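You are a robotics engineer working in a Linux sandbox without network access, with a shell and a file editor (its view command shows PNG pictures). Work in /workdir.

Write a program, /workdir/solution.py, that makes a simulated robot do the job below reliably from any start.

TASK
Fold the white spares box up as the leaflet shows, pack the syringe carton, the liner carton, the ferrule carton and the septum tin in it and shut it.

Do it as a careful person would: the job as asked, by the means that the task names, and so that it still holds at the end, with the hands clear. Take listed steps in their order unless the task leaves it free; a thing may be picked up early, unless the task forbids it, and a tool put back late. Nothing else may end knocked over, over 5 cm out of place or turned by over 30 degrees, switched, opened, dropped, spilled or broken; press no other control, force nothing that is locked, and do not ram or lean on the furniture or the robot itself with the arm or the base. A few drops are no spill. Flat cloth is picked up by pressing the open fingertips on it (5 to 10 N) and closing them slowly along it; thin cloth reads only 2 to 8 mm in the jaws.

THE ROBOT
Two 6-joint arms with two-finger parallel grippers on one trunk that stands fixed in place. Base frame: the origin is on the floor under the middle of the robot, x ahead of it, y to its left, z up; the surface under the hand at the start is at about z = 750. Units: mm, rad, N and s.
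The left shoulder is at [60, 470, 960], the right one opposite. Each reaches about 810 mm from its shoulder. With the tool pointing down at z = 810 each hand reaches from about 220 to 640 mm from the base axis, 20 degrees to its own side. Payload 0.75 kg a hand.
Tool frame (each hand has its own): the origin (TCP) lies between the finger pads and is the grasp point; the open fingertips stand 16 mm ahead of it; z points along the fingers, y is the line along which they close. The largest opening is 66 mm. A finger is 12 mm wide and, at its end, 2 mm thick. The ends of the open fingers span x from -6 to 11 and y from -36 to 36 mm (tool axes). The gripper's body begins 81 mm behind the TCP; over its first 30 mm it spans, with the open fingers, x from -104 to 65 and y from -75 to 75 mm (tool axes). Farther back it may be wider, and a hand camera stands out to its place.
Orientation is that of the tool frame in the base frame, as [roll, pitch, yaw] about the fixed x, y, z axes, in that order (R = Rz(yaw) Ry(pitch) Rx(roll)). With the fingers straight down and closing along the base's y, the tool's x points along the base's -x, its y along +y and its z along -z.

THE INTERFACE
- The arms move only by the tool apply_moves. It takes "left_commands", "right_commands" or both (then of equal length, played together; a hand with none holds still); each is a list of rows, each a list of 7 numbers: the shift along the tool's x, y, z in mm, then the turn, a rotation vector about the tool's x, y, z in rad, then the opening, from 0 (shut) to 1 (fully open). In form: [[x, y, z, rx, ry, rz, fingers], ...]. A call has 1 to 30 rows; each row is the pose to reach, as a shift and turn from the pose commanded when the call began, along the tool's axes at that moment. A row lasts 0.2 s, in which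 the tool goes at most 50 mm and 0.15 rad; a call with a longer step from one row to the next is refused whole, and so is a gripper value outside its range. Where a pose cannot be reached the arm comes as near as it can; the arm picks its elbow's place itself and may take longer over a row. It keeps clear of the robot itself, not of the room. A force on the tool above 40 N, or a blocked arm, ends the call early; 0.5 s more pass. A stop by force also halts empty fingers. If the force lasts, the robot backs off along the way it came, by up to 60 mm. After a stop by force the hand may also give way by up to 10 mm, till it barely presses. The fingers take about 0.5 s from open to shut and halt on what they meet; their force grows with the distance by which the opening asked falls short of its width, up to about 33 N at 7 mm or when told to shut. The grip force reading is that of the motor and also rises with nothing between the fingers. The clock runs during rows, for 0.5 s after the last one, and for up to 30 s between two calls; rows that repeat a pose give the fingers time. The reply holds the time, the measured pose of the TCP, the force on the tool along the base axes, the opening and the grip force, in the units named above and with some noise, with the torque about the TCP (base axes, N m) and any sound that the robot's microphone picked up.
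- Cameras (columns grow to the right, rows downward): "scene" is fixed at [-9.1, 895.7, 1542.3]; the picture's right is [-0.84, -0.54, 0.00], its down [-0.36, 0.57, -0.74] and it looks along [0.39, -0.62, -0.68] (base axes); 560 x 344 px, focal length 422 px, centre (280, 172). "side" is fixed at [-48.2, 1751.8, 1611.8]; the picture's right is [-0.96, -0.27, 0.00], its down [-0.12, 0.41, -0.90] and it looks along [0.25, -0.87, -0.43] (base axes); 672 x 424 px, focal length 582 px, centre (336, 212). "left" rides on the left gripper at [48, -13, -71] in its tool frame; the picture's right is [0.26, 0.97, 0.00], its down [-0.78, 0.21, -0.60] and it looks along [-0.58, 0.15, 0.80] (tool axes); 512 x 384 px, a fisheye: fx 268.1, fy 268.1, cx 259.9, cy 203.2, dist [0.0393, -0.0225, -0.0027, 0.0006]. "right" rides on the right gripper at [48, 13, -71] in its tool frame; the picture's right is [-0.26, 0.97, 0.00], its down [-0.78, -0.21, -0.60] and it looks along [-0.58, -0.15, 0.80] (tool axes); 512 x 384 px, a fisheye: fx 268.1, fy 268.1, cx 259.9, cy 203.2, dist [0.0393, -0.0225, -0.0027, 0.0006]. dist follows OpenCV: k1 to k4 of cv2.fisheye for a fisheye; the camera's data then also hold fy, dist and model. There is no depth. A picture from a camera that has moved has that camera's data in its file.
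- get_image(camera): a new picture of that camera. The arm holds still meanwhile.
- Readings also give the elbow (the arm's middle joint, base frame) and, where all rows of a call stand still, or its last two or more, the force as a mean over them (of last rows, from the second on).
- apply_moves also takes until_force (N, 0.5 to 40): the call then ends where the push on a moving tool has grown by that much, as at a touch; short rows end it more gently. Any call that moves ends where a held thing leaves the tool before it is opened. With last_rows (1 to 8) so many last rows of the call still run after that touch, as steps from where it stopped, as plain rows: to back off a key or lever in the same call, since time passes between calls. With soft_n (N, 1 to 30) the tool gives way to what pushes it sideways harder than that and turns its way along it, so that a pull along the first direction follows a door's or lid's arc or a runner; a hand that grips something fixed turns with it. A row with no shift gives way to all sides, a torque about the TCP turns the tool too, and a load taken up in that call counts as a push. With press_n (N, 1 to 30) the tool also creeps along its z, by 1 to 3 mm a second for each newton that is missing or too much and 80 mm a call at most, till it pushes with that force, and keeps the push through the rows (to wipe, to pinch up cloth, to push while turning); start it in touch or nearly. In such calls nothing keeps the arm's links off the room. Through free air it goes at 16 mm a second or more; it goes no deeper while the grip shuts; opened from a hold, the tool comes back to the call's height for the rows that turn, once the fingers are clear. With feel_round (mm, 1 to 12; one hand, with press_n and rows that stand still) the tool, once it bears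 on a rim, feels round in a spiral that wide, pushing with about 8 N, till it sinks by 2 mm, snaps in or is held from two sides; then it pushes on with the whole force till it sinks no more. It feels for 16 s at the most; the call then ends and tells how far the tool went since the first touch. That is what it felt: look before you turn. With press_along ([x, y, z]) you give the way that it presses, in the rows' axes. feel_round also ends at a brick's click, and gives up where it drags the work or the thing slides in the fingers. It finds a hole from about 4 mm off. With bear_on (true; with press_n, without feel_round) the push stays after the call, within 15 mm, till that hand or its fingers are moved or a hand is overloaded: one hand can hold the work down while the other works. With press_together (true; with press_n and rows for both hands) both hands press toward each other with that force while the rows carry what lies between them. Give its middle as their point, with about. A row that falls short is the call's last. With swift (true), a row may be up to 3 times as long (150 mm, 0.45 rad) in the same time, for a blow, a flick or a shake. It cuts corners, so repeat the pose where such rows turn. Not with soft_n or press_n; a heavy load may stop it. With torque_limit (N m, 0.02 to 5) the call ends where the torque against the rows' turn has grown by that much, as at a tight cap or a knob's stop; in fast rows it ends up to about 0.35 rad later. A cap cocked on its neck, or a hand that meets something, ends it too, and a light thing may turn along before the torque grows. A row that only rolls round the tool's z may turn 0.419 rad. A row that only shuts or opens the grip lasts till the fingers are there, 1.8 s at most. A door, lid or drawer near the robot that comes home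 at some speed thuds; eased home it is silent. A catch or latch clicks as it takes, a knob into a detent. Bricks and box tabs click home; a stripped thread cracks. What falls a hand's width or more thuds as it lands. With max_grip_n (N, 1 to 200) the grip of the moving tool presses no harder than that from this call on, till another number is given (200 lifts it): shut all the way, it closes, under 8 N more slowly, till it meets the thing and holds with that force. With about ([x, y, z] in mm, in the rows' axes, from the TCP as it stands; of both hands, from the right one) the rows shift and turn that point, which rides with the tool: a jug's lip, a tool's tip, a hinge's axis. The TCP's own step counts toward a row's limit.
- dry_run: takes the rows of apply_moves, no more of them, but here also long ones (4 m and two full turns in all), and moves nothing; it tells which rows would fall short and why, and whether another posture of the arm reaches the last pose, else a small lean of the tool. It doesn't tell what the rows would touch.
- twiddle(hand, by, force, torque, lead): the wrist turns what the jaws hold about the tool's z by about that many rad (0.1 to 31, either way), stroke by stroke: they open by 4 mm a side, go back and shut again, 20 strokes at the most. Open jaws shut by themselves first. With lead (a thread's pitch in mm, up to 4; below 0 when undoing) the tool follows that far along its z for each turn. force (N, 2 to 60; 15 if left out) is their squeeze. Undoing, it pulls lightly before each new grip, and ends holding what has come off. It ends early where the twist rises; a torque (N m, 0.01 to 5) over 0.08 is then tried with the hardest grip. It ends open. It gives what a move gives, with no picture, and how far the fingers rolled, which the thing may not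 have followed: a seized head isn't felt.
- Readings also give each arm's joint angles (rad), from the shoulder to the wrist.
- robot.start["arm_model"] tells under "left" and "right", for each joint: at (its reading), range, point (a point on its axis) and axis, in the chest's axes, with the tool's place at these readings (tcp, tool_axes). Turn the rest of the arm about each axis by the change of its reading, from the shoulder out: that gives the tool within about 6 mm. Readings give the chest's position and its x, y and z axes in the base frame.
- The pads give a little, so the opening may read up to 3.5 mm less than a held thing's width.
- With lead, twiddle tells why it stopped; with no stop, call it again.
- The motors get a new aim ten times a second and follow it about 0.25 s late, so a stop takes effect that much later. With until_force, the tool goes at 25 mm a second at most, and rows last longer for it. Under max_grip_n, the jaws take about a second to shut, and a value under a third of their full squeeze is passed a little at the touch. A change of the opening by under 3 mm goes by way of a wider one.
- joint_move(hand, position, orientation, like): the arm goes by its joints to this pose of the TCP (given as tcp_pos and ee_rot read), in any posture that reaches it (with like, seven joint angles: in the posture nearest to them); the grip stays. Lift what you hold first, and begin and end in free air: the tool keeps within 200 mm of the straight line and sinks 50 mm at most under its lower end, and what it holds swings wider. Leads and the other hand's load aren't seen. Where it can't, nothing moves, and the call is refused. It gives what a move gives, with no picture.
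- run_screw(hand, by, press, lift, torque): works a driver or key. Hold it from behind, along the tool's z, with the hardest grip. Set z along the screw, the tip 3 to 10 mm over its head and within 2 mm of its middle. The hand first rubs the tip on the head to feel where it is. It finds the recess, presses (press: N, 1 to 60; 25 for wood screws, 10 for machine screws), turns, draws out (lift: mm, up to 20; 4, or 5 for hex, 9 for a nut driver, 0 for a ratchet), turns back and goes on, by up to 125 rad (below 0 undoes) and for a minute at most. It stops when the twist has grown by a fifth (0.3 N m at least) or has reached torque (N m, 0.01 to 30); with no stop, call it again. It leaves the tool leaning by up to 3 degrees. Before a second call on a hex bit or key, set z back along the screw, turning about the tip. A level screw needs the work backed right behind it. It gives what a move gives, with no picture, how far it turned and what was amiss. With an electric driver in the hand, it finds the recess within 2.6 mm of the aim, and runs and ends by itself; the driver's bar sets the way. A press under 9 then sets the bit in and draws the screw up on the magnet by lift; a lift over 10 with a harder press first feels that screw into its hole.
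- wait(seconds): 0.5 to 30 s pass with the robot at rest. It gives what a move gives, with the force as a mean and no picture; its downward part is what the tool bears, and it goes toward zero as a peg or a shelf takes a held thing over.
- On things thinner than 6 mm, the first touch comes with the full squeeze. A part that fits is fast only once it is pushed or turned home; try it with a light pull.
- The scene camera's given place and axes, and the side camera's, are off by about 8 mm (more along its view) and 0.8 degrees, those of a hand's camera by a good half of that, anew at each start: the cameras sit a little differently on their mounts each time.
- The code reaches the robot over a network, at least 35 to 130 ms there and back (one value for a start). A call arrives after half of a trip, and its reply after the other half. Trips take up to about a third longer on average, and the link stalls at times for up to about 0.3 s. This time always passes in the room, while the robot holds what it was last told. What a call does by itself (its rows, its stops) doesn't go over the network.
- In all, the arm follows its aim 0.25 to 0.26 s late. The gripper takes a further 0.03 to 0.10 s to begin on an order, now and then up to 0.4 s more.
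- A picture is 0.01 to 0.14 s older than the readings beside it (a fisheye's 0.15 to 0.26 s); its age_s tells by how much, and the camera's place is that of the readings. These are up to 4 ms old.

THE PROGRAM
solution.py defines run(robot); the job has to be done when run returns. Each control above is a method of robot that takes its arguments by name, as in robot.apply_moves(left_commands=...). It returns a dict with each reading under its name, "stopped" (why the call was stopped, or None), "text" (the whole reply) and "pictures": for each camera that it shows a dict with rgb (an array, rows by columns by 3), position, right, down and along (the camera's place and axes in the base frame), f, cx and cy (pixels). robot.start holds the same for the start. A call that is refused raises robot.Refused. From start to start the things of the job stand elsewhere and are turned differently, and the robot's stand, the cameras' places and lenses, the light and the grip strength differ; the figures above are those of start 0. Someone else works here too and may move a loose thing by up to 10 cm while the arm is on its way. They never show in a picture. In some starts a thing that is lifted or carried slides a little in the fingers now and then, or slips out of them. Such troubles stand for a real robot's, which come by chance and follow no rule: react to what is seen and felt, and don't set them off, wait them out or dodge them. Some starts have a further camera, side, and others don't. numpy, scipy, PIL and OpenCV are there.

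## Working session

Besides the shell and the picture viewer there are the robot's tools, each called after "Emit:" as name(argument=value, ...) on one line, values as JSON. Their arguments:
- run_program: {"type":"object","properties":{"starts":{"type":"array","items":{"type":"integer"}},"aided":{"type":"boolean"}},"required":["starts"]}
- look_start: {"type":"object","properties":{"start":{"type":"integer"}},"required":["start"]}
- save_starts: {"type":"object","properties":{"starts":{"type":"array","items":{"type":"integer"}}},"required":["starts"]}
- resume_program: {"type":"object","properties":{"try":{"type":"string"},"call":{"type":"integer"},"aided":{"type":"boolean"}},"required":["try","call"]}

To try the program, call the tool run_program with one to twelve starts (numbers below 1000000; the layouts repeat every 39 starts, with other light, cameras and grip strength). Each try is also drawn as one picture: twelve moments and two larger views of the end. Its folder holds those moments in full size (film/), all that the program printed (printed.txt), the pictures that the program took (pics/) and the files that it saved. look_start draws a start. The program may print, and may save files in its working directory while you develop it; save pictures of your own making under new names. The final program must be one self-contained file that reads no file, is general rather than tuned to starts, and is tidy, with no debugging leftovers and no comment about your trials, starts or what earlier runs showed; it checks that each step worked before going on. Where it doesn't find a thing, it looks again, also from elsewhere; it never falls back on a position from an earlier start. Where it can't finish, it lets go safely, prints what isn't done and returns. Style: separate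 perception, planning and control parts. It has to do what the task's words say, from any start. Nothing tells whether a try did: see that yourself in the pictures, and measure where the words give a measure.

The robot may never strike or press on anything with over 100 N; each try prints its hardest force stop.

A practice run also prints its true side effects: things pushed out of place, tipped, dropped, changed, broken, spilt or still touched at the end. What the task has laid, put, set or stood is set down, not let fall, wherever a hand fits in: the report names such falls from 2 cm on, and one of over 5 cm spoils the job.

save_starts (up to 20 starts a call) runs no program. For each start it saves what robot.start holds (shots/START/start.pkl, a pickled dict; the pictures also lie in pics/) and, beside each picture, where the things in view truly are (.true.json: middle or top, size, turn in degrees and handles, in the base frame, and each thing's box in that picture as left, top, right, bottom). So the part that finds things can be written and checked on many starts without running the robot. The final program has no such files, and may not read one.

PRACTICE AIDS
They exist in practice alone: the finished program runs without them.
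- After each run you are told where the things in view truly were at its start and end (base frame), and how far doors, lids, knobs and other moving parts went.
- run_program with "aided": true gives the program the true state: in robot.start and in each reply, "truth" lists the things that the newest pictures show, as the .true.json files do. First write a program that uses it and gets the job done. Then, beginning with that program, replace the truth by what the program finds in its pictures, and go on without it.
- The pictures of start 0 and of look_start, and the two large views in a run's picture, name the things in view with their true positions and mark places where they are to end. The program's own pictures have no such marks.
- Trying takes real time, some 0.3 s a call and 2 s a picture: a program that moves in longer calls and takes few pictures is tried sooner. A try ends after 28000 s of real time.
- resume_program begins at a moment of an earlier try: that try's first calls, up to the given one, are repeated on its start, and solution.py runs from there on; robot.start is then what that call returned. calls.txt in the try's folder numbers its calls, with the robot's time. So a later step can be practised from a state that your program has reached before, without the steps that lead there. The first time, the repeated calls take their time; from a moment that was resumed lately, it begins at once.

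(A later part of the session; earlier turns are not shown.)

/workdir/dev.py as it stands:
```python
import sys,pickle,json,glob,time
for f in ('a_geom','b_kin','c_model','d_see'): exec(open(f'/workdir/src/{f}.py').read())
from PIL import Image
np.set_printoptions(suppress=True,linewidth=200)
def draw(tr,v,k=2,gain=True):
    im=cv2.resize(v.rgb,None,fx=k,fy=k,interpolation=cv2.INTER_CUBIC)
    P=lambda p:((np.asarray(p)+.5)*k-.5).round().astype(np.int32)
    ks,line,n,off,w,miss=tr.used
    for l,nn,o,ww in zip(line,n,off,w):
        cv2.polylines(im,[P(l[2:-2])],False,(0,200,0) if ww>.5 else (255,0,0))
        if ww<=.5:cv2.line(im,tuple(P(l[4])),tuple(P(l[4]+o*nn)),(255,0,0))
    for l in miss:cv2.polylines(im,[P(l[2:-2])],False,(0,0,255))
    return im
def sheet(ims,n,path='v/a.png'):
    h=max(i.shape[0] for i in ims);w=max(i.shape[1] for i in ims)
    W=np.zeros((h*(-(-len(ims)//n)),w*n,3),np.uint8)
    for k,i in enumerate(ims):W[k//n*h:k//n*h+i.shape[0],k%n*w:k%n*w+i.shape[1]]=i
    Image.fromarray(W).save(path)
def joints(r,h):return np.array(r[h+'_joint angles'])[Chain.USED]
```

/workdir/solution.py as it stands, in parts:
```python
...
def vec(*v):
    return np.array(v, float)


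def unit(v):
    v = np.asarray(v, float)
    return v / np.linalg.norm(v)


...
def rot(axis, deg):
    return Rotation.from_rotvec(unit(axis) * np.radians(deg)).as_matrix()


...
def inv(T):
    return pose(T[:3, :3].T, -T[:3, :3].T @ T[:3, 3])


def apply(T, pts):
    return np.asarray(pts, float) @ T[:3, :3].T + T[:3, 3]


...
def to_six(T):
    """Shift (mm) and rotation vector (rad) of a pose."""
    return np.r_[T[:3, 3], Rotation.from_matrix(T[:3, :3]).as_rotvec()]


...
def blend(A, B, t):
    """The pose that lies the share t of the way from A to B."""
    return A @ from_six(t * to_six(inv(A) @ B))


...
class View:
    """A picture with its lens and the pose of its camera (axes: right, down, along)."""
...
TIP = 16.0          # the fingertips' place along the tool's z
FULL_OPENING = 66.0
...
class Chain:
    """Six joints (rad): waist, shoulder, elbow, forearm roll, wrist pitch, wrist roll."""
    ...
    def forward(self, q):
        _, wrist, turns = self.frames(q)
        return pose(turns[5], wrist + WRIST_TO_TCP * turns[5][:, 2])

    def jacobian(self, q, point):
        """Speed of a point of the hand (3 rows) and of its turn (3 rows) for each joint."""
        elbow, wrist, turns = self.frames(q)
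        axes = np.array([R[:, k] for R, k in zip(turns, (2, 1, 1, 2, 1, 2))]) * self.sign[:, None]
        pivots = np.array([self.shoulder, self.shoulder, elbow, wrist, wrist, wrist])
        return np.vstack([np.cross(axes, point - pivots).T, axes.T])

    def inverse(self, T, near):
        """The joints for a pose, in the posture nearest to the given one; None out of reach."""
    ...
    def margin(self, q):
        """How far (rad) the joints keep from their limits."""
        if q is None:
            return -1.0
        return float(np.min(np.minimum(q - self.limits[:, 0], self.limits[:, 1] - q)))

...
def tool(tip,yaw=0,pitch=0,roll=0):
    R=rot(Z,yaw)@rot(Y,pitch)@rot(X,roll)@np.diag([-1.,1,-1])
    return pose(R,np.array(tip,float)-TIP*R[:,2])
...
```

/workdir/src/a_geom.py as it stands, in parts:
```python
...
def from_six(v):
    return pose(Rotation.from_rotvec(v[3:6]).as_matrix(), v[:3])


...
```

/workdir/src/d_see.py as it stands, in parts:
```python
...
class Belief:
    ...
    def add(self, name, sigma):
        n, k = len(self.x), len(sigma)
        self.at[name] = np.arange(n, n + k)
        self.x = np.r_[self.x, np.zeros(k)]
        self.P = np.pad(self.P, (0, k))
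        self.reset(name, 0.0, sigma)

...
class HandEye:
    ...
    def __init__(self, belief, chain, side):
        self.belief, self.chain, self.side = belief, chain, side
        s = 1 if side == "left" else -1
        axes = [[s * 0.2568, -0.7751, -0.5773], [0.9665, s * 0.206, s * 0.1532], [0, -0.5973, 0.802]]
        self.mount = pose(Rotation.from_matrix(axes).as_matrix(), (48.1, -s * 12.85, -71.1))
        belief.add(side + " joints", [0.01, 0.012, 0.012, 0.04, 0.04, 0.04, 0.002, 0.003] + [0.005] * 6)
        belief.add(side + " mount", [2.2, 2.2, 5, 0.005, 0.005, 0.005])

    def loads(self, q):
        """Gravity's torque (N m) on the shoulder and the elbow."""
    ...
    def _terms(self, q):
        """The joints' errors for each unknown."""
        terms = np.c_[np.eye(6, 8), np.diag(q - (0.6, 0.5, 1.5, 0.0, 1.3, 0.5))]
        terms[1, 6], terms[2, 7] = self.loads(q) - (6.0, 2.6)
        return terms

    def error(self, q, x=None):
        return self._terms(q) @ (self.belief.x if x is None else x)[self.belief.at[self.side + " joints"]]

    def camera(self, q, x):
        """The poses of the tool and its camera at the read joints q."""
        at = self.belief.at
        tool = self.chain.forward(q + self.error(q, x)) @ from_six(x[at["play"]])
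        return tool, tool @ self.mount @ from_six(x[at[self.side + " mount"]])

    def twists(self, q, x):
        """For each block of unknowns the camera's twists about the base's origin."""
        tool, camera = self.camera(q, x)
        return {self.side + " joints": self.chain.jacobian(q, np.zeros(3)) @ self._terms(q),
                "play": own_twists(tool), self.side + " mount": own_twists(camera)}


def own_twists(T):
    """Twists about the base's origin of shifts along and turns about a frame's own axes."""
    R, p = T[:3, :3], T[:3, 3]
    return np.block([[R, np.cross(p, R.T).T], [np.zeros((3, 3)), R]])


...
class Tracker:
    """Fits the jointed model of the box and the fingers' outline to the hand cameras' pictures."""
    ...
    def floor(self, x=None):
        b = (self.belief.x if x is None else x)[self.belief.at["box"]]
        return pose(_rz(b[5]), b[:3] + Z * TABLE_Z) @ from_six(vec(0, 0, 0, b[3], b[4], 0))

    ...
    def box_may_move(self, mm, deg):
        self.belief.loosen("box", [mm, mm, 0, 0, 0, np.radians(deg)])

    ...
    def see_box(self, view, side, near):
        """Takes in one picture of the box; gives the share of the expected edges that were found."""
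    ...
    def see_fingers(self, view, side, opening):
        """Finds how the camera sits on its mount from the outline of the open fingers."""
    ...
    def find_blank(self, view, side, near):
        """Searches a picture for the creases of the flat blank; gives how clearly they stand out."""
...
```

```bash
cd /workdir; python3 - <<'E'
s=open('src/d_see.py').read()
s=s.replace('''0.002, 0.003] + [0.005] * 6)''','''0.002, 0.003])
        belief.add(side + " base", [3, 3, 1.5])''')
s=s.replace('''        terms = np.c_[np.eye(6, 8), np.diag(q - (0.6, 0.5, 1.5, 0.0, 1.3, 0.5))]
''','''        terms = np.eye(6, 8)
''')
s=s.replace('''    def error(self, q, x=None):
        return self._terms(q) @ (self.belief.x if x is None else x)[self.belief.at[self.side + " joints"]]
''','''    def tool(self, q, x=None):
        """The tool's true pose at the read joints q."""
        x, at = self.belief.x if x is None else x, self.belief.at
        return pose(None, x[at[self.side + " base"]]) @ self.chain.forward(q + self._terms(q) @ x[at[self.side + " joints"]])

    def joints(self, T, near):
        """The joints that are read when the tool truly has the pose T; None out of reach."""
        q = self.chain.inverse(pose(None, -self.belief[self.side + " base"]) @ T, near)
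        return None if q is None else q - self._terms(q) @ self.belief[self.side + " joints"]
''')
s=s.replace('''tool = self.chain.forward(q + self.error(q, x)) @ from_six''','''tool = self.tool(q, x) @ from_six''')
s=s.replace('''                "play": own_twists(tool),''','''                self.side + " base": np.eye(6, 3), "play": own_twists(tool),''')
open('src/d_see.py','w').write(s)
E
cat > src/e_arm.py <<'E'


# =====================================================================================
# Control: true poses become rows, with the joints' lag and the wanted push allowed for
# =====================================================================================

class Trouble(Exception):
    """A step that cannot go on as planned."""


class Step:
    """A pose to pass: the tool's true pose, the opening (mm) and the force (N) it shall press with."""

    def __init__(self, T, opening=None, push=None):
        self.T, self.opening = T, opening
        self.push = np.zeros(3) if push is None else np.asarray(push, float)


class Arm:
    STIFFNESS = vec(100, 100, 100, 20, 20, 10)      # N m per rad

    def __init__(self, start, side, chain, eye):
        self.side, self.chain, self.eye = side, chain, eye
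        self.q = np.array(start[side + "_joint angles"])[Chain.USED]
        self.read(start)
        self.command = chain.forward(self.q)
        self.aim = Step(self.pose, FULL_OPENING)
        self.q_aim, self.way, self.trim = self.q.copy(), np.zeros(6), np.zeros(6)

    def read(self, reply):
        T = pose(Rotation.from_euler("xyz", reply[self.side + "_ee_rot"]).as_matrix(), reply[self.side + "_tcp_pos"])
        rough = np.array(reply[self.side + "_joint angles"])[Chain.USED]
        fine = self.chain.inverse(T, rough)
        self.q = fine if fine is not None and np.abs(fine - rough).max() < 0.02 else rough
        self.width = reply[self.side + "_grip_width"]
        self.squeeze = reply[self.side + "_gripper_force"]

    @property
    def pose(self):
        return self.eye.tool(self.q)

    def lag(self, q):
        """By how much each joint stays off its command, for the ways in which they last moved."""
        weight = self.eye.loads(q)[0]
        rising = vec(-2.6, -7.0, -8.0, -3.0, -3.0, -4.0)
        falling = vec(2.6, 4.6 * weight, 5.0, 3.0, 3.0, 4.0)
        return ((rising + falling) / 2 + (rising - falling) / 2 * self.way) / 1000 + self.trim

    def sample(self, steps, speed, turn):
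        """Steps for single rows, at speed mm and turn degrees a second at the most."""
        rows, last = [], self.aim
        for step in steps:
            opening = last.opening if step.opening is None else step.opening
            move = to_six(inv(last.T) @ step.T)
            seconds = max(np.linalg.norm(move[:3]) / speed, np.degrees(np.linalg.norm(move[3:])) / turn)
            n = max(1, int(np.ceil(seconds / 0.2 - 1e-6)))
            rows += [Step(blend(last.T, step.T, t), last.opening + t * (opening - last.opening),
                          last.push + t * (step.push - last.push)) for t in np.arange(1, n + 1) / n]
            last = rows[-1]
        return rows

    def commands(self, steps):
        """The poses to command, one for each step."""
        planned, q = [], self.q_aim
        for step in steps:
            q = self.eye.joints(step.T, q)
            if self.chain.margin(q) < 0.01:
                raise Trouble(f"the {self.side} arm cannot reach {step.T[:3, 3].round()}")
            planned.append(q)
        out = []
        for step, q in zip(steps, planned):
            self.way = np.clip(self.way + (q - self.q_aim) / 0.0015, -1, 1)
            torque = self.chain.jacobian(q, apply(step.T, (0, 0, TIP)))[:3].T @ step.push / 1000
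            out.append((self.chain.forward(q - self.lag(q) + torque / self.STIFFNESS), step.opening))
            self.q_aim, self.aim = q, step
        return out


class Robot:
    """Both arms and their cameras."""

    def __init__(self, robot):
        self.robot = robot
        chains = {side: Chain(robot.start, side) for side in ("left", "right")}
        self.tracker = Tracker(chains)
        self.arms = {side: Arm(robot.start, side, chains[side], self.tracker.eyes[side]) for side in chains}
        self.left, self.right = self.arms["left"], self.arms["right"]
        self.reply = robot.start

    def _took(self, reply):
        self.reply = reply
        for arm in self.arms.values():
            arm.read(reply)

    def _play(self, plans, **options):
        """Sends each arm's commanded poses, in calls of at most 30 rows."""
        length = max(len(p) for p in plans.values())
        plans = {arm: p + p[-1:] * (length - len(p)) for arm, p in plans.items()}
        rows = {arm: [] for arm in plans}
        for k in range(length):
            before = {arm: (p[k - 1] if k else (arm.command, p[0][1])) for arm, p in plans.items()}
            moves = [to_six(inv(before[arm][0]) @ p[k][0]) for arm, p in plans.items()]
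            n = int(max(max(np.linalg.norm(m[:3]) / 46, np.linalg.norm(m[3:]) / 0.14) for m in moves)) + 1
            for arm, p in plans.items():
                rows[arm] += [(blend(before[arm][0], p[k][0], t), p[k][1]) for t in np.arange(1, n + 1) / n]
        total = len(next(iter(rows.values())))
        for part in np.array_split(np.arange(total), -(-total // 30)):
            call = {arm.side + "_commands": [[*map(float, to_six(inv(arm.command) @ r[k][0])),
                                              float(np.clip(r[k][1] / FULL_OPENING, 0, 1))] for k in part]
                    for arm, r in rows.items()}
            self._took(self.robot.apply_moves(**call, **options))
            for arm, r in rows.items():
                arm.command = r[part[-1]][0]
            if self.reply["stopped"]:
                raise Trouble(self.reply["stopped"])

    def move(self, arm, steps, speed=150, turn=35, rest=0, **options):
        self.move_both({arm: steps}, speed, turn, rest, **options)

    def move_both(self, paths, speed=150, turn=35, rest=0, **options):
        plans = {}
        for arm, steps in paths.items():
            rows = arm.sample(steps, speed, turn)
            plans[arm] = arm.commands(rows + rows[-1:] * rest)
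        self._play(plans, **options)

    def jump(self, arm, T):
        """Goes to a pose by the joints, which also makes the commanded pose known."""
        q = arm.eye.joints(T, arm.q)
        arm.command = arm.chain.forward(q)
        self._took(self.robot.joint_move(hand=arm.side, position=arm.command[:3, 3].tolist(),
                                         orientation=Rotation.from_matrix(arm.command[:3, :3]).as_euler("xyz").tolist(),
                                         like=np.insert(q, 2, 0.0).tolist()))
        arm.q_aim, arm.aim = q, Step(T, arm.aim.opening)

    def picture(self, camera):
        return View(self.robot.get_image(camera=camera)["pictures"][camera])
E
cat > src/z_dev.py <<'E'


import pickle, time, sys
np.set_printoptions(suppress=True, linewidth=200)
class Logged:
    def __init__(s, robot):
        s._r = robot; s.start = robot.start; s.Refused = robot.Refused; s.log = [('start', {}, robot.start)]; s.truth = {}; s.n = 0
        s.take(robot.start)
    def take(s, r):
        for t in r.get('truth') or []:
            s.truth[t['name'].replace('white spares box', 'box').replace('box ', '')] = (s.n, t)
    def __getattr__(s, k):
        f = getattr(s._r, k)
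        def g(**a):
            r = f(**a); s.n += 1; s.log.append((k, a, r)); s.take(r); return r
        return g
    def save(s): pickle.dump(s.log, open('log.pkl', 'wb'))
SHORT = {'left side': 'side_l', 'right side': 'side_r', 'front wall': 'front', 'wall top': 'top', 'inner wall': 'inner', 'back wall': 'back', 'lid': 'lid', 'lid flap': 'flap',
         'left lid wing': 'wing_l', 'right lid wing': 'wing_r', 'left front ear': 'ear_lf', 'left back ear': 'ear_lb', 'right front ear': 'ear_rf', 'right back ear': 'ear_rb'}
def tr_str(L):
    b = L.truth.get('box'); s = f"{b[1]['centre']} y{b[1]['yaw']:.0f} t{b[1]['tilt']}".replace('.0', '') if b and b[0] == L.n else '-'
    return s + ' ' + ' '.join(f"{SHORT[k]}={t['now']:.0f}" for k, (n, t) in L.truth.items() if k in SHORT and n == L.n and abs(t['now']) > 0.4)
def grip(point, z, y, local=(2.6, 0, TIP)):
    z = unit(z); y = unit(np.asarray(y, float) - z * (z @ y)); R = np.c_[np.cross(y, z), y, z]
    return pose(R, np.asarray(point, float) - R @ local)
def say(R, arm, tag=''):
    B = R.tracker.floor(); T = inv(B) @ arm.pose; A = inv(B) @ arm.aim.T
    tips = [apply(T, (2.6, s * arm.width / 2, TIP)).round(1) for s in (-1, 1)]
    print(R.robot.n, tag, *tips, 'err', (apply(T, (0, 0, TIP)) - apply(A, (0, 0, TIP))).round(1), np.degrees(to_six(T @ inv(A))[3:]).round(1), 'w', arm.width, 'g', arm.squeeze, 'F', np.round(R.reply[arm.side + '_wrist_force']), '|', tr_str(R.robot), *[l for l in R.reply['text'].split('\n') if 'sound' in l or 'hear' in l])
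def calibrate(R):
    tr, L = R.tracker, R.left; st = R.robot.start
    v = View(st['pictures']['left']); print('fingers', tr.see_fingers(v, 'left', L.width), tr.see_fingers(View(st['pictures']['right']), 'right', R.right.width))
    R.jump(L, grip((370, 300, 1000), (-.3, 0, -1), Y))
    R.move(L, [L.aim], rest=1)
    v = R.picture('left'); print(tr.find_blank(v, 'left', L.q)); tr.box_may_move(6, 1); print(tr.see_box(v, 'left', L.q)); tr.box_may_move(20, 3)
    for p, z, y in (((0, 60, 130), (-.4, 0, -1), Y), ((-20, 0, 90), (0, -.3, -1), (-1, 0.5, 0)), ((20, 0, 90), (0, .4, -1), X), ((0, -30, 90), (0, 0, -1), (.5, 1, 0))):
        R.move(L, [Step(tr.floor() @ grip(p, z, y))], rest=2); print(round(tr.see_box(R.picture('left'), 'left', L.q), 2), end=' ')
    print(tr.belief['box'].round(3))
def run(robot):
    L = Logged(robot); R = Robot(L)
    try: experiment(R)
    finally: L.save()
E
cat > exp/e2.py <<'E'
def experiment(R):
    calibrate(R); tr, L = R.tracker, R.left; B = tr.floor()
    def go(T, w=None, push=None, tag='', **k):
        R.move(L, [Step(B @ T, w, push)], **k); say(R, L, tag)
        print('     qerr', ((L.q - L.chain.inverse(L.command, L.q)) * 1000).round(0), L.way.round(1)) if tag=='press' else 0
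    go(grip((0, 0, 20), -Z, X), 0, rest=1)
    for z in (10, 6, 3): go(grip((0, 0, z), -Z, X), 0, tag='press')
    for f in (3, 6, 10, 15, 20, 0): go(grip((0, 0, 3), -Z, X), 0, (0, 0, -f), tag='press', rest=1)
    go(grip((-60, 0, 40), -Z, X), 66)
    def pinch(xin, w, roll):
        return grip((xin, 0, CARD), rot(Y, roll) @ -Z, X, (2.6, w / 2, TIP))
    go(pose(None, Z * 10) @ pinch(-83, 66, -2.5), 66, rest=1); R.picture('left')
    P = (0, 0, -6)
    go(pinch(-83, 66, -2.5), 66, P, rest=1, speed=20)
    go(pinch(-83, 58, -2.8), 58, P, rest=3); R.picture('left')
    for roll, w in ((3, 57), (10, 56), (20, 55), (30, 54), (40, 52)):
        go(pinch(-83, w, roll), w, P, rest=1, turn=10, tag=f'roll{roll}')
    R.picture('left'); R.picture('scene')
    go(pinch(-83, 66, 40), 66, P, rest=2)
    go(grip((-100, 0, 100), -Z, X), 66); R.picture('left'); say(R, L)
    R.robot.wait(seconds=10); say(R, L)
E
cat > mk <<'E'
#!/bin/bash
cd /workdir; cat src/[a-y]_*.py src/z_dev.py exp/$1.py > solution.py; python3 -m py_compile solution.py && echo ok
E
chmod +x mk; ./mk e2
```

```text
ok
```

Emit:
run_program(starts=[0], aided=true)

```text
start 0: the program crashed; ended at 29 s after 18 calls; force stops 1, the hardest at 49 N; side effects: none; picture: runs/005_start0/film.png
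truly, at the start (base frame, mm): white spares box middle [412.0, 257.0, 751.0], turned 0.0 degrees; syringe carton middle [466.0, -183.0, 764.0], turned -121.0 degrees; white spares box inside top [412.0, 259.0, 753.0], turned 0.0 degrees; liner carton middle [404.0, -131.0, 763.0], turned -126.0 degrees; ferrule carton middle [351.0, -59.0, 763.0], turned -119.0 degrees; septum tin middle [304.0, -132.0, 764.0], turned -123.0 degrees; grey picking tray middle [392.0, -135.0, 756.0], turned -123.0 degrees; white spares box left side middle [294.0, 257.0, 751.0], turned to 0.0 degrees (shut 90.0, open 0.0); white spares box front wall middle [413.0, 149.0, 751.0], turned to -0.0 degrees (shut 90.0, open 0.0); white spares box left front ear middle [295.0, 149.0, 751.0], turned to -0.0 degrees (shut 90.0, open 0.0); white spares box wall top middle [413.0, 119.0, 751.0], turned to -0.0 degrees (shut 90.0, open 0.0); white spares box inner wall middle [413.0, 90.0, 751.0], turned to -0.0 degrees (shut 90.0, open 0.0); white spares box back wall middle [412.0, 366.0, 751.0], turned to -0.0 degrees (shut 90.0, open 0.0); white spares box left back ear middle [294.0, 364.0, 751.0], turned to 0.0 degrees (shut 90.0, open 0.0); headspace cap middle [605.0, -64.0, 821.0], turned -90.0 degrees; white spares box right side middle [530.0, 258.0, 751.0], turned to 0.0 degrees (shut 90.0, open 0.0)
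truly, at the end (base frame, mm): white spares box middle [410.0, 257.0, 751.0], turned 0.0 degrees; syringe carton middle [466.0, -183.0, 764.0], turned -121.0 degrees; white spares box inside top [410.0, 259.0, 753.0], turned 0.0 degrees; liner carton middle [404.0, -131.0, 763.0], turned -126.0 degrees; ferrule carton middle [351.0, -59.0, 763.0], turned -119.0 degrees; septum tin middle [304.0, -132.0, 764.0], turned -123.0 degrees; white spares box back wall middle [410.0, 365.0, 752.0], turned to 0.1 degrees (shut 90.0, open 0.0); white spares box front wall middle [410.0, 149.0, 752.0], turned to 0.4 degrees (shut 90.0, open 0.0); white spares box left side middle [292.0, 257.0, 752.0], turned to 0.1 degrees (shut 90.0, open 0.0); white spares box right side middle [528.0, 257.0, 752.0], turned to 0.1 degrees (shut 90.0, open 0.0); white spares box wall top middle [410.0, 119.0, 752.0], turned to 0.0 degrees (shut 90.0, open 0.0); white spares box left back ear middle [292.0, 365.0, 752.0], turned to 0.2 degrees (shut 90.0, open 0.0); white spares box right back ear middle [528.0, 365.0, 752.0], turned to 0.2 degrees (shut 90.0, open 0.0); white spares box left front ear middle [292.0, 150.0, 752.0], turned to 0.1 degrees (shut 90.0, open 0.0); white spares box right front ear middle [528.0, 150.0, 752.0], turned to 0.1 degrees (shut 90.0, open 0.0); white spares box inner wall middle [410.0, 90.0, 752.0], turned to 0.0 degrees (shut 90.0, open 0.0)
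truly, parts that move: white spares box left side turns from 90 (shut) to 0 (open) degrees: 0 at the start, 0 to 0.1 on the way, 0.1 at the end; white spares box front wall turns from 90 (shut) to 0 (open) degrees: -0 at the start, -0 to 0.4 on the way, 0.4 at the end; white spares box left front ear turns from 90 (shut) to 0 (open) degrees: -0 at the start, -0 to 0.1 on the way, 0.1 at the end; white spares box wall top turns from 90 (shut) to 0 (open) degrees: -0 at the start, -0 to -0 on the way, 0 at the end; white spares box inner wall turns from 90 (shut) to 0 (open) degrees: -0 at the start, -0 to -0 on the way, 0 at the end; white spares box back wall turns from 90 (shut) to 0 (open) degrees: -0 at the start, -0 to 0.1 on the way, 0.1 at the end; white spares box left back ear turns from 90 (shut) to 0 (open) degrees: 0 at the start, 0 to 0.2 on the way, 0.2 at the end; white spares box right side turns from 90 (shut) to 0 (open) degrees: 0 at the start, 0 to 0.1 on the way, 0.1 at the end
7327156066895
0.957983193277311
0.96 0.9 0.82 0.81 [409.086 258.444  -0.011  -0.      0.      0.008]
12  [-2.6  2.8 13.8] [-2.6  2.8 13.8] err [-2.6  2.8 -6.2] [0.4 0.8 0.1] w 0.0 g 25.7 F [ 0. -0.  5.] | [412, 257, 751] y0 t0 
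13 press [-2.5  3.1  5.3] [-2.5  3.1  5.3] err [-2.5  3.1 -4.8] [0.6 0.8 0.1] w 0.0 g 25.7 F [ 3. -3.  6.] | [412, 257, 751] y0 t0 
     qerr [-0.  4. -6. -4.  7.  4.] [-1.   1.   1.   0.7 -1.  -1. ]
14 press [-2.5  2.9  3.1] [-2.5  2.9  3.1] err [-2.5  2.9 -2.9] [0.4 0.8 0.1] w 0.0 g 25.5 F [-0. -1. 13.] | [412, 257, 751] y0 t0 
     qerr [-1. -1. -6. -1. 11.  2.] [-1.   1.   1.   0.7 -1.  -1. ]
15 press [-2.4  2.9  3. ] [-2.4  2.9  3. ] err [-2.4  2.9  0. ] [0.4 0.7 0.1] w 0.0 g 26.3 F [-3.  1. 19.] | [412, 257, 751] y0 t0 
     qerr [-0. -8. -6. -3. 16.  4.] [-1.   1.   1.   0.7 -1.  -1. ]
16 press [-2.2  2.9  2.8] [-2.2  2.9  2.8] err [-2.2  2.9 -0.2] [0.3 0.7 0.1] w 0.0 g 25.6 F [-2.  1. 26.] | [412, 257, 751] y0 t0 
     qerr [ -1. -20. -11.  -0.  13.   0.] [-1.   1.   1.   0.7 -1.  -1. ]
17 press [-2.1  2.9  2.7] [-2.1  2.9  2.7] err [-2.1  2.9 -0.3] [0.3 0.5 0.1] w 0.0 g 25.8 F [ 4. -3. 33.] | [412, 257, 751] y0 t0 
     qerr [ -1. -33. -15.  -1.  10.  -0.] [-1.   1.   1.   0.7 -1.  -1. ]
Traceback (most recent call last):
  File "solution.py", line 853, in run
    try: experiment(R)
         ~~~~~~~~~~^^^
  File "solution.py", line 862, in experiment
    for f in (3, 6, 10, 15, 20, 0): go(grip((0, 0, 3), -Z, X), 0, (0, 0, -f), tag='press', rest=1)
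                                    ~~^^^^^^^^^^^^^^^^^^^^^^^^^^^^^^^^^^^^^^^^^^^^^^^^^^^^^^^^^^^^
  File "solution.py", line 858, in go
    R.move(L, [Step(B @ T, w, push)], **k); say(R, L, tag)
    ~~~~~~^^^^^^^^^^^^^^^^^^^^^^^^^^^^^^^^
  File "solution.py", line 793, in move
    self.move_both({arm: steps}, speed, turn, rest, **options)
    ~~~~~~~~~~~~~~^^^^^^^^^^^^^^^^^^^^^^^^^^^^^^^^^^^^^^^^^^^^
  File "solution.py", line 800, in move_both
    self._play(plans, **options)
    ~~~~~~~~~~^^^^^^^^^^^^^^^^^^
  File "solution.py", line 790, in _play
    raise Trouble(self.reply["stopped"])
<run_path>.Trouble: stopped in row 2 (left hand): the force on the tool passed its limit at 49 N (the readings are from after the stop); the commanded pose is now the measured one
```

```bash
cd /workdir; cat > t2.py <<'E'
exec(open('dev.py').read())
log=pickle.load(open('runs/005_start0/log.pkl','rb'));st=log[0][2];c=Chain(st,'left')
def rd(r):return pose(Rotation.from_euler('xyz',r['left_ee_rot']).as_matrix(),r['left_tcp_pos'])
k,a,r=log[1];print(a,'\n',r['text'][:200], r['stopped'])
C0=pose(Rotation.from_euler('xyz',a['orientation']).as_matrix(),a['position'])
for C in (C0,rd(r)):
    print('--');prev=joints(r,'left')
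    for k,a,rr in log[2:]:
        if k!='apply_moves':continue
        rows=a['left_commands'];p=C@from_six(np.array(rows[max(0,len(rows)-5)][:6]));C=C@from_six(np.array(rows[-1][:6]));q=c.inverse(rd(rr),prev);qc=c.inverse(C,q)
        print(((q-qc)*1000).round(0),((qc-c.inverse(p,q))*1000).round(0),(rd(rr)[:3,3]-C[:3,3]).round(1))
E
python3 t2.py
```

```text
{'hand': 'left', 'position': [377.08791451063666, 300.0, 1014.5781160610657], 'orientation': [-3.141592653589793, -0.2914567944778672, -3.141592653589793], 'like': [0.42568151172352797, 0.1830767876137145, 0.0, 1.5147653785963273, 0.12009658568550607, 1.7094746968755867, 0.426387080452006]} 
 clock: 1.1
left_tcp_pos: [374.6, 300.0, 1010.0]
left_ee_rot: [3.133, -0.293, -3.136]
left_wrist_force: [-13.7, 5.0, -4.9]
left_wrist_torque: [-0.06, -0.32, 0.05]
left_grip_width: 65.9
left_gripper_for None
--
[ 2. 10. 12. -0. -4.  4.] [0. 0. 0. 0. 0. 0.] [-1.7  0.2 -6.9]
[ 2.  6. 11. -5.  2. -1.] [-35. 120. -24.   5. -72. -36.] [-4.2  1.6 -4.5]
[-4. 37. -5. -3.  8. -3.] [  44.  -34.   89.   17. -162.  225.] [ -2.4   2.7 -13.3]
[-1. 47. -5.  7.  9.  6.] [  26.  -14.   31.  -67.  -47. -182.] [ -4.5   2.8 -19. ]
[ 2. 43. -2. -6.  3.  1.] [ -5. -41.  67.  44. -95. 193.] [ -3.3   2.6 -17.7]
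[-0.  7. -5. -1.  2.  2.] [ -16.   34.   31.    0.  -65. -347.] [ 0.6 -0.1 -1.7]
[-0.  4. -6. -4.  7.  4.] [0. 0. 0. 0. 0. 0.] [ 0.8  0.2 -0.3]
[-1. -1. -6. -1. 11.  2.] [0. 0. 0. 0. 0. 0.] [ 0.8 -0.   1.6]
[-0. -8. -6. -3. 16.  4.] [0. 0. 0. 0. 0. 0.] [ 0.9 -0.1  4.4]
[ -1. -20. -11.  -0.  13.   0.] [0. 0. 0. 0. 0. 0.] [ 5.5 -2.6 10.5]
[ -1. -33. -15.  -1.  10.  -0.] [0. 0. 0. 0. 0. 0.] [ 9.9 -5.3 16.5]
[ -0. -52. -19.  -5.   4.   3.] [0. 0. 0. 0. 0. 0.] [15.9 -8.9 24.8]
--
[-4. 13. -7.  4.  9. -4.] [ 0. -0. -0.  0.  0.  0.] [ 0.8  0.2 -2.3]
[-0.  6. -6.  0. 16. -7.] [-36. 121. -24.   5. -73. -36.] [-1.4  0.4 -0. ]
[ -8.  33. -18.   3.  23. -10.] [  45.  -33.   88.   16. -162.  226.] [ 0.2  1.4 -8.4]
[ -4.  43. -19.  12.  17.  -5.] [  26.  -13.   30.  -67.  -46. -181.] [ -1.9   1.4 -13.9]
[ -2.  38. -15.   2.  14.  -9.] [ -5. -41.  66.  44. -95. 193.] [ -0.8   1.2 -12.5]
[ -3.   0. -16.   8.  14. -10.] [ -17.   35.   30.   -0.  -66. -346.] [ 3.3 -2.1  3.3]
[ -2.  -3. -17.   6.  19.  -8.] [0. 0. 0. 0. 0. 0.] [ 3.5 -1.9  4.7]
[ -3.  -8. -17.   8.  23. -10.] [0. 0. 0. 0. 0. 0.] [ 3.5 -2.2  6.6]
[ -2. -15. -16.   7.  28.  -9.] [0. 0. 0. 0. 0. 0.] [ 3.7 -2.2  9.4]
[ -3. -28. -21.   9.  25. -12.] [0. 0. 0. 0. 0. 0.] [ 8.2 -4.8 15.4]
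[ -3. -41. -25.   9.  22. -12.] [ 0. -0.  0.  0.  0.  0.] [12.7 -7.6 21.4]
[ -2. -60. -29.   4.  16.  -9.] [-0.  0.  0.  0.  0.  0.] [ 18.7 -11.2  29.6]
```

```bash
cd /workdir; python3 - <<'E'
s=open('src/e_arm.py').read()
a=s.index('class Step:');b=s.index('class Robot:')
s=s[:a]+'''class Step:
    """A pose for the tool to pass, with the fingers' opening in mm (None: as before)."""

    def __init__(self, T, opening=None):
        self.T, self.opening = T, opening


class Arm:
    """One arm. Friction keeps each joint short of its command, by an amount that is learnt on the way."""

    def __init__(self, start, side, chain, eye):
        self.side, self.chain, self.eye = side, chain, eye
        self.read(start)
        self.command = chain.forward(self.q)
        self.aim = Step(self.pose, FULL_OPENING)
        self.q_aim, self.way, self.learnt = self.q.copy(), np.zeros(6), np.zeros((2, 6))

    def read(self, reply):
        T = pose(Rotation.from_euler("xyz", reply[self.side + "_ee_rot"]).as_matrix(), reply[self.side + "_tcp_pos"])
        rough = np.array(reply[self.side + "_joint angles"])[Chain.USED]
        fine = self.chain.inverse(T, rough)
        self.q = fine if fine is not None and np.abs(fine - rough).max() < 0.02 else rough
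        self.width = reply[self.side + "_grip_width"]
        self.squeeze = reply[self.side + "_gripper_force"]

    @property
    def pose(self):
        return self.eye.tool(self.q)

    def _shares(self):
        return np.array([1 + self.way, 1 - self.way]) / 2

    def lag(self, q):
        """By how much (rad) each joint stays off its command, for the way in which it last moved."""
        weight = self.eye.loads(q)[0]
        usual = np.array([[-2.5, 4, -6, -3, 0, -3], [2.2, 6.5 * weight, 8, 3, 6, 3]]) / 1000
        return ((usual + self.learnt) * self._shares()).sum(0)

    def learn(self, gain):
        self.learnt += gain * self._shares() * np.clip(self.q - self.q_aim, -0.015, 0.015)

    def sample(self, steps, speed, turn):
        """Steps for single rows, at speed mm and turn degrees a second at the most."""
        rows, last = [], self.aim
        for step in steps:
            opening = last.opening if step.opening is None else step.opening
            move = to_six(inv(last.T) @ step.T)
            seconds = max(np.linalg.norm(move[:3]) / speed, np.degrees(np.linalg.norm(move[3:])) / turn)
            n = max(1, int(np.ceil(seconds / 0.2 - 1e-6)))
            rows += [Step(blend(last.T, step.T, t), last.opening + t * (opening - last.opening))
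                     for t in np.arange(1, n + 1) / n]
            last = rows[-1]
        return rows

    def commands(self, steps):
        """The poses to command and the openings, one for each step."""
        planned, q = [], self.q_aim
        for step in steps:
            q = self.eye.joints(step.T, q)
            if self.chain.margin(q) < 0.01:
                raise Trouble(f"the {self.side} arm cannot reach {step.T[:3, 3].round()}")
            planned.append(q)
        out = []
        for step, q in zip(steps, planned):
            self.way = np.clip(self.way + (q - self.q_aim) / 0.0015, -1, 1)
            out.append((self.chain.forward(q - self.lag(q)), step.opening))
            self.q_aim, self.aim = q, step
        return out


'''+s[b:]
s=s.replace('''            if self.reply["stopped"]:
                raise''','''            if self.reply["stopped"]:
                for arm in rows:
                    arm.command, arm.q_aim, arm.aim = arm.chain.forward(arm.q), arm.q, Step(arm.pose, arm.aim.opening)
                raise''')
s=s.replace('''    def jump(self''','''    def travel(self, arm, steps, speed=200, turn=38, rest=1):
        """A move that ends in free air, where the joints' lag shows."""
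        self.move(arm, steps, speed, turn, rest)
        arm.learn(0.5)

    def jump(self''')
open('src/e_arm.py','w').write(s)
s=open('src/z_dev.py').read()
s=s.replace("R.move(L, [Step(tr.floor() @ grip(p, z, y))], rest=2); print(round(tr.see_box(R.picture('left'), 'left', L.q), 2), end=' ')","R.travel(L, [Step(tr.floor() @ grip(p, z, y))], rest=2); print(round(tr.see_box(R.picture('left'), 'left', L.q), 2), ((L.q-L.q_aim)*1000).round(0), L.way)")
s=s.replace("    finally: L.save()","    except Trouble as e: print('TROUBLE', e)\n    finally: L.save()")
open('src/z_dev.py','w').write(s)
E
cat > exp/e2.py <<'E'
def experiment(R):
    calibrate(R); tr, L = R.tracker, R.left; B = tr.floor()
    def go(T, w=None, d=0, tag='', free=False, **k):
        (R.travel if free else R.move)(L, [Step(pose(None,-Z*d) @ B @ T, w)], **k); say(R, L, tag)
    def pinch(xin, w, roll):
        return grip((xin, 0, CARD), rot(Y, roll) @ -Z, X, (2.6, w / 2, TIP))
    go(pinch(-83, 66, -2.5), 66, -25, free=True)
    go(pinch(-83, 66, -2.5), 66, -10, free=True, speed=40); R.picture('left')
    P = 4
    go(pinch(-83, 66, -2.5), 66, P, rest=1, speed=20)
    go(pinch(-83, 58, -2.8), 58, P, rest=3); R.picture('left')
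    for roll, w in ((3, 57), (10, 56), (20, 55), (30, 54), (40, 52)):
        go(pinch(-83, w, roll), w, P, rest=1, turn=10, tag=f'roll{roll}')
    R.picture('left'); R.picture('scene')
    go(pinch(-83, 66, 40), 66, P, rest=2)
    go(grip((-100, 0, 100), -Z, X), 66); R.picture('left'); say(R, L)
    R.robot.wait(seconds=10); say(R, L)
E
./mk e2
```

```text
ok
```

Emit:
run_program(starts=[0], aided=true)

```text
start 0: the program ran to its end; ended at 50 s after 28 calls; force stops 0; side effects: none; picture: runs/006_start0/film.png
truly, at the start (base frame, mm): white spares box middle [412.0, 257.0, 751.0], turned 0.0 degrees; syringe carton middle [466.0, -183.0, 764.0], turned -121.0 degrees; white spares box inside top [412.0, 259.0, 753.0], turned 0.0 degrees; liner carton middle [404.0, -131.0, 763.0], turned -126.0 degrees; ferrule carton middle [351.0, -59.0, 763.0], turned -119.0 degrees; septum tin middle [304.0, -132.0, 764.0], turned -123.0 degrees; grey picking tray middle [392.0, -135.0, 756.0], turned -123.0 degrees; white spares box left side middle [294.0, 257.0, 751.0], turned to 0.0 degrees (shut 90.0, open 0.0); white spares box front wall middle [413.0, 149.0, 751.0], turned to -0.0 degrees (shut 90.0, open 0.0); white spares box left front ear middle [295.0, 149.0, 751.0], turned to -0.0 degrees (shut 90.0, open 0.0); white spares box wall top middle [413.0, 119.0, 751.0], turned to -0.0 degrees (shut 90.0, open 0.0); white spares box inner wall middle [413.0, 90.0, 751.0], turned to -0.0 degrees (shut 90.0, open 0.0); white spares box back wall middle [412.0, 366.0, 751.0], turned to -0.0 degrees (shut 90.0, open 0.0); white spares box left back ear middle [294.0, 364.0, 751.0], turned to 0.0 degrees (shut 90.0, open 0.0);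 headspace cap middle [605.0, -64.0, 821.0], turned -90.0 degrees; white spares box right side middle [530.0, 258.0, 751.0], turned to 0.0 degrees (shut 90.0, open 0.0)
truly, at the end (base frame, mm): white spares box middle [417.0, 254.0, 751.0], turned 0.0 degrees; syringe carton middle [466.0, -183.0, 764.0], turned -121.0 degrees; white spares box inside top [417.0, 256.0, 753.0], turned 0.0 degrees; liner carton middle [404.0, -131.0, 763.0], turned -126.0 degrees; ferrule carton middle [351.0, -59.0, 763.0], turned -119.0 degrees; septum tin middle [304.0, -132.0, 764.0], turned -123.0 degrees; white spares box left side middle [298.0, 254.0, 752.0], turned to 0.8 degrees (shut 90.0, open 0.0); white spares box left back ear middle [298.0, 362.0, 752.0], turned to 0.1 degrees (shut 90.0, open 0.0); white spares box left front ear middle [299.0, 147.0, 752.0], turned to 0.0 degrees (shut 90.0, open 0.0); white spares box back wall middle [417.0, 363.0, 752.0], turned to 0.0 degrees (shut 90.0, open 0.0); white spares box front wall middle [417.0, 146.0, 752.0], turned to 0.2 degrees (shut 90.0, open 0.0); white spares box wall top middle [417.0, 116.0, 752.0], turned to -0.0 degrees (shut 90.0, open 0.0); white spares box inner wall middle [417.0, 87.0, 752.0], turned to -0.0 degrees (shut 90.0, open 0.0); white spares box left lid wing middle [309.0, 469.0, 752.0], turned to 0.1 degrees (shut 90.0, open 0.0); white spares box right side middle [535.0, 254.0, 752.0], turned to 0.0 degrees (shut 90.0, open 0.0); grey picking tray middle [392.0, -135.0, 756.0], turned -123.0 degrees
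truly, parts that move: white spares box left side turns from 90 (shut) to 0 (open) degrees: 0 at the start, 0 to 0.9 on the way, 0.8 at the end; white spares box front wall turns from 90 (shut) to 0 (open) degrees: -0 at the start, -0 to 0.2 on the way, 0.2 at the end; white spares box left front ear turns from 90 (shut) to 0 (open) degrees: -0 at the start, -0 to -0 on the way, 0 at the end; white spares box wall top turns from 90 (shut) to 0 (open) degrees: -0 at the start, -0 to -0 on the way, -0 at the end; white spares box inner wall turns from 90 (shut) to 0 (open) degrees: -0 at the start, -0 to -0 on the way, -0 at the end; white spares box back wall turns from 90 (shut) to 0 (open) degrees: -0 at the start, -0 to 0.1 on the way, 0 at the end; white spares box left back ear turns from 90 (shut) to 0 (open) degrees: 0 at the start, 0 to 0.1 on the way, 0.1 at the end; white spares box right side turns from 90 (shut) to 0 (open) degrees: 0 at the start, 0 to 0 on the way, 0 at the end
fingers True True
3.5874924659729004
0.957983193277311
0.94 [-3. -3.  3. -2. -0.  0.] [-1.  1. -1.  1. -1. -1.]
0.9 [-1.  6.  1.  0. -1. -1.] [ 1. -1.  1.  1. -1.  1.]
0.92 [-2. -1.  5.  3. -1.  1.] [ 1. -1.  1. -1. -1. -1.]
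0.84 [ 1.  3. -1.  1.  1. -4.] [-1. -1.  1.  1. -1.  1.]
[409.124 258.628  -0.051  -0.      0.      0.007]
12  [-147.6    0.2   24.4] [-81.7  -0.2  27.4] err [ 1.3  0.  -0.6] [-0.  -0.2 -0.3] w 65.9 g 0.2 F [ 9. -9. -6.] | [412, 257, 751] y0 t0 
13  [-148.3   -0.1   10.2] [-82.5  -0.4  13.2] err [ 0.5 -0.2  0.3] [ 0.1 -0.2 -0.3] w 65.9 g 0.1 F [ 3. -2.  5.] | [412, 257, 751] y0 t0 
15  [-149.1    0.4    0.5] [-83.2   0.5   3.5] err [-0.2  0.5  4.5] [ 0.2 -0.1  0.1] w 65.9 g 0.1 F [ 2.  2. 23.] | [412, 257, 751] y0 t0 
16  [-143.2   -1.     0.5] [-84.1  -0.9   3.3] err [-1.7 -0.9  4.4] [-0.3  0.   0.1] w 59.2 g 4.5 F [-17.  11.  24.] | [412, 256, 751] y0 t0 
18 roll3 [-137.2   -2.9    5.8] [-81.2  -2.9   3.4] err [ 2.2 -2.9  4.2] [-0.5 -0.6  0. ] w 56.0 g 0.0 F [-10.   7.  14.] | [416, 254, 751] y0 t0 side_l=1
19 roll10 [-136.1   -2.8   12.8] [-81.   -2.9   3.6] err [ 2.  -2.9  4.5] [-0.7 -0.5  0. ] w 55.9 g 0.0 F [-11.   7.  14.] | [416, 254, 751] y0 t0 side_l=1
20 roll20 [-131.7   -3.1   21.5] [-81.2  -3.3   3.8] err [ 2.4 -3.2  4.4] [-0.7 -0.6  0.1] w 53.5 g 0.1 F [-11.   5.  15.] | [416, 254, 751] y0 t0 side_l=1
21 roll30 [-127.8   -3.    30.2] [-81.2  -3.1   4. ] err [ 1.9 -3.1  4.7] [-0.5 -0.6  0.2] w 53.5 g 0.1 F [-10.   5.  15.] | [416, 254, 751] y0 t0 side_l=1
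22 roll40 [-121.2   -2.8   37. ] [-81.6  -2.8   4.3] err [ 1.6 -2.8  5. ] [-0.3 -0.5  0.3] w 51.4 g 0.2 F [-11.   6.  16.] | [416, 254, 751] y0 t0 side_l=1
25  [-130.8   -3.9   46.2] [-80.3  -3.7   4.8] err [ 2.8 -3.8  5.4] [-0.5 -0.6  0.6] w 65.4 g 0.1 F [13. -6. -0.] | [417, 254, 751] y0 t0 side_l=1
26  [-134.6    0.1  100.4] [-68.3   0.1  99.7] err [-1.4  0.1  0. ] [-0.2  0.6 -0. ] w 66.3 g 0.0 F [10. -8. -3.] | [417, 254, 751] y0 t0 side_l=1
27  [-134.6    0.1  100.4] [-68.3   0.1  99.7] err [-1.4  0.1  0. ] [-0.2  0.6 -0. ] w 66.3 g 0.0 F [10. -8. -3.] | [417, 254, 751] y0 t0 side_l=1
28  [-134.6    0.1  100.4] [-68.3   0.1  99.7] err [-1.4  0.1  0. ] [-0.2  0.6 -0. ] w 66.3 g 0.0 F [10. -8. -3.] | [417, 254, 751] y0 t0 side_l=1
```

```bash
cd /workdir; cat >> src/z_dev.py <<'E'
import os
START = int(os.getcwd().split('start')[-1].split('_')[0]) if 'start' in os.getcwd() else 0
V = START // 39
E
cat > exp/e3.py <<'E'
def experiment(R):
    so = sys.stdout; sys.stdout = open('more.txt', 'w', buffering=1)
    calibrate(R); tr, L = R.tracker, R.left; B = tr.floor()
    def go(T, w=None, d=0, tag='', free=False, **k):
        (R.travel if free else R.move)(L, [Step(pose(None,-Z*d) @ B @ T, w)], **k); say(R, L, tag)
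    def pinch(xin, w, roll):
        return grip((xin, 0, CARD), rot(Y, roll) @ -Z, X, (2.6, w / 2, TIP))
    d, w, r0, turn = [(5,55,-2.8,5),(7,53,-2.8,10),(5,55,-2.8,35),(5,52,-4,10),(4,46,-2.8,10),(8,49,-3.5,35)][V]
    go(pinch(-83, 66, -2.5), 66, -25, free=True)
    go(pinch(-83, 66, -2.5), 66, -10, free=True, speed=40); R.picture('left')
    go(pinch(-83, 66, r0), 66, d, rest=1, speed=20)
    go(pinch(-83, 61, r0), 61, d, rest=2)
    go(pinch(-83, 59, r0), w, d, rest=4)
    for roll in (0, 5, 12, 25) if turn < 30 else (12, 25):
        go(pinch(-83, 59, roll), w, d, rest=1, turn=turn, tag=f'roll{roll}')
    R.picture('left')
    go(pinch(-83, 59, 25), 66, d, rest=2)
    go(grip((-100, 0, 100), -Z, X), 66); R.picture('left'); say(R, L)
    R.robot.wait(seconds=10); say(R, L)
E
./mk e3
```

```text
ok
```

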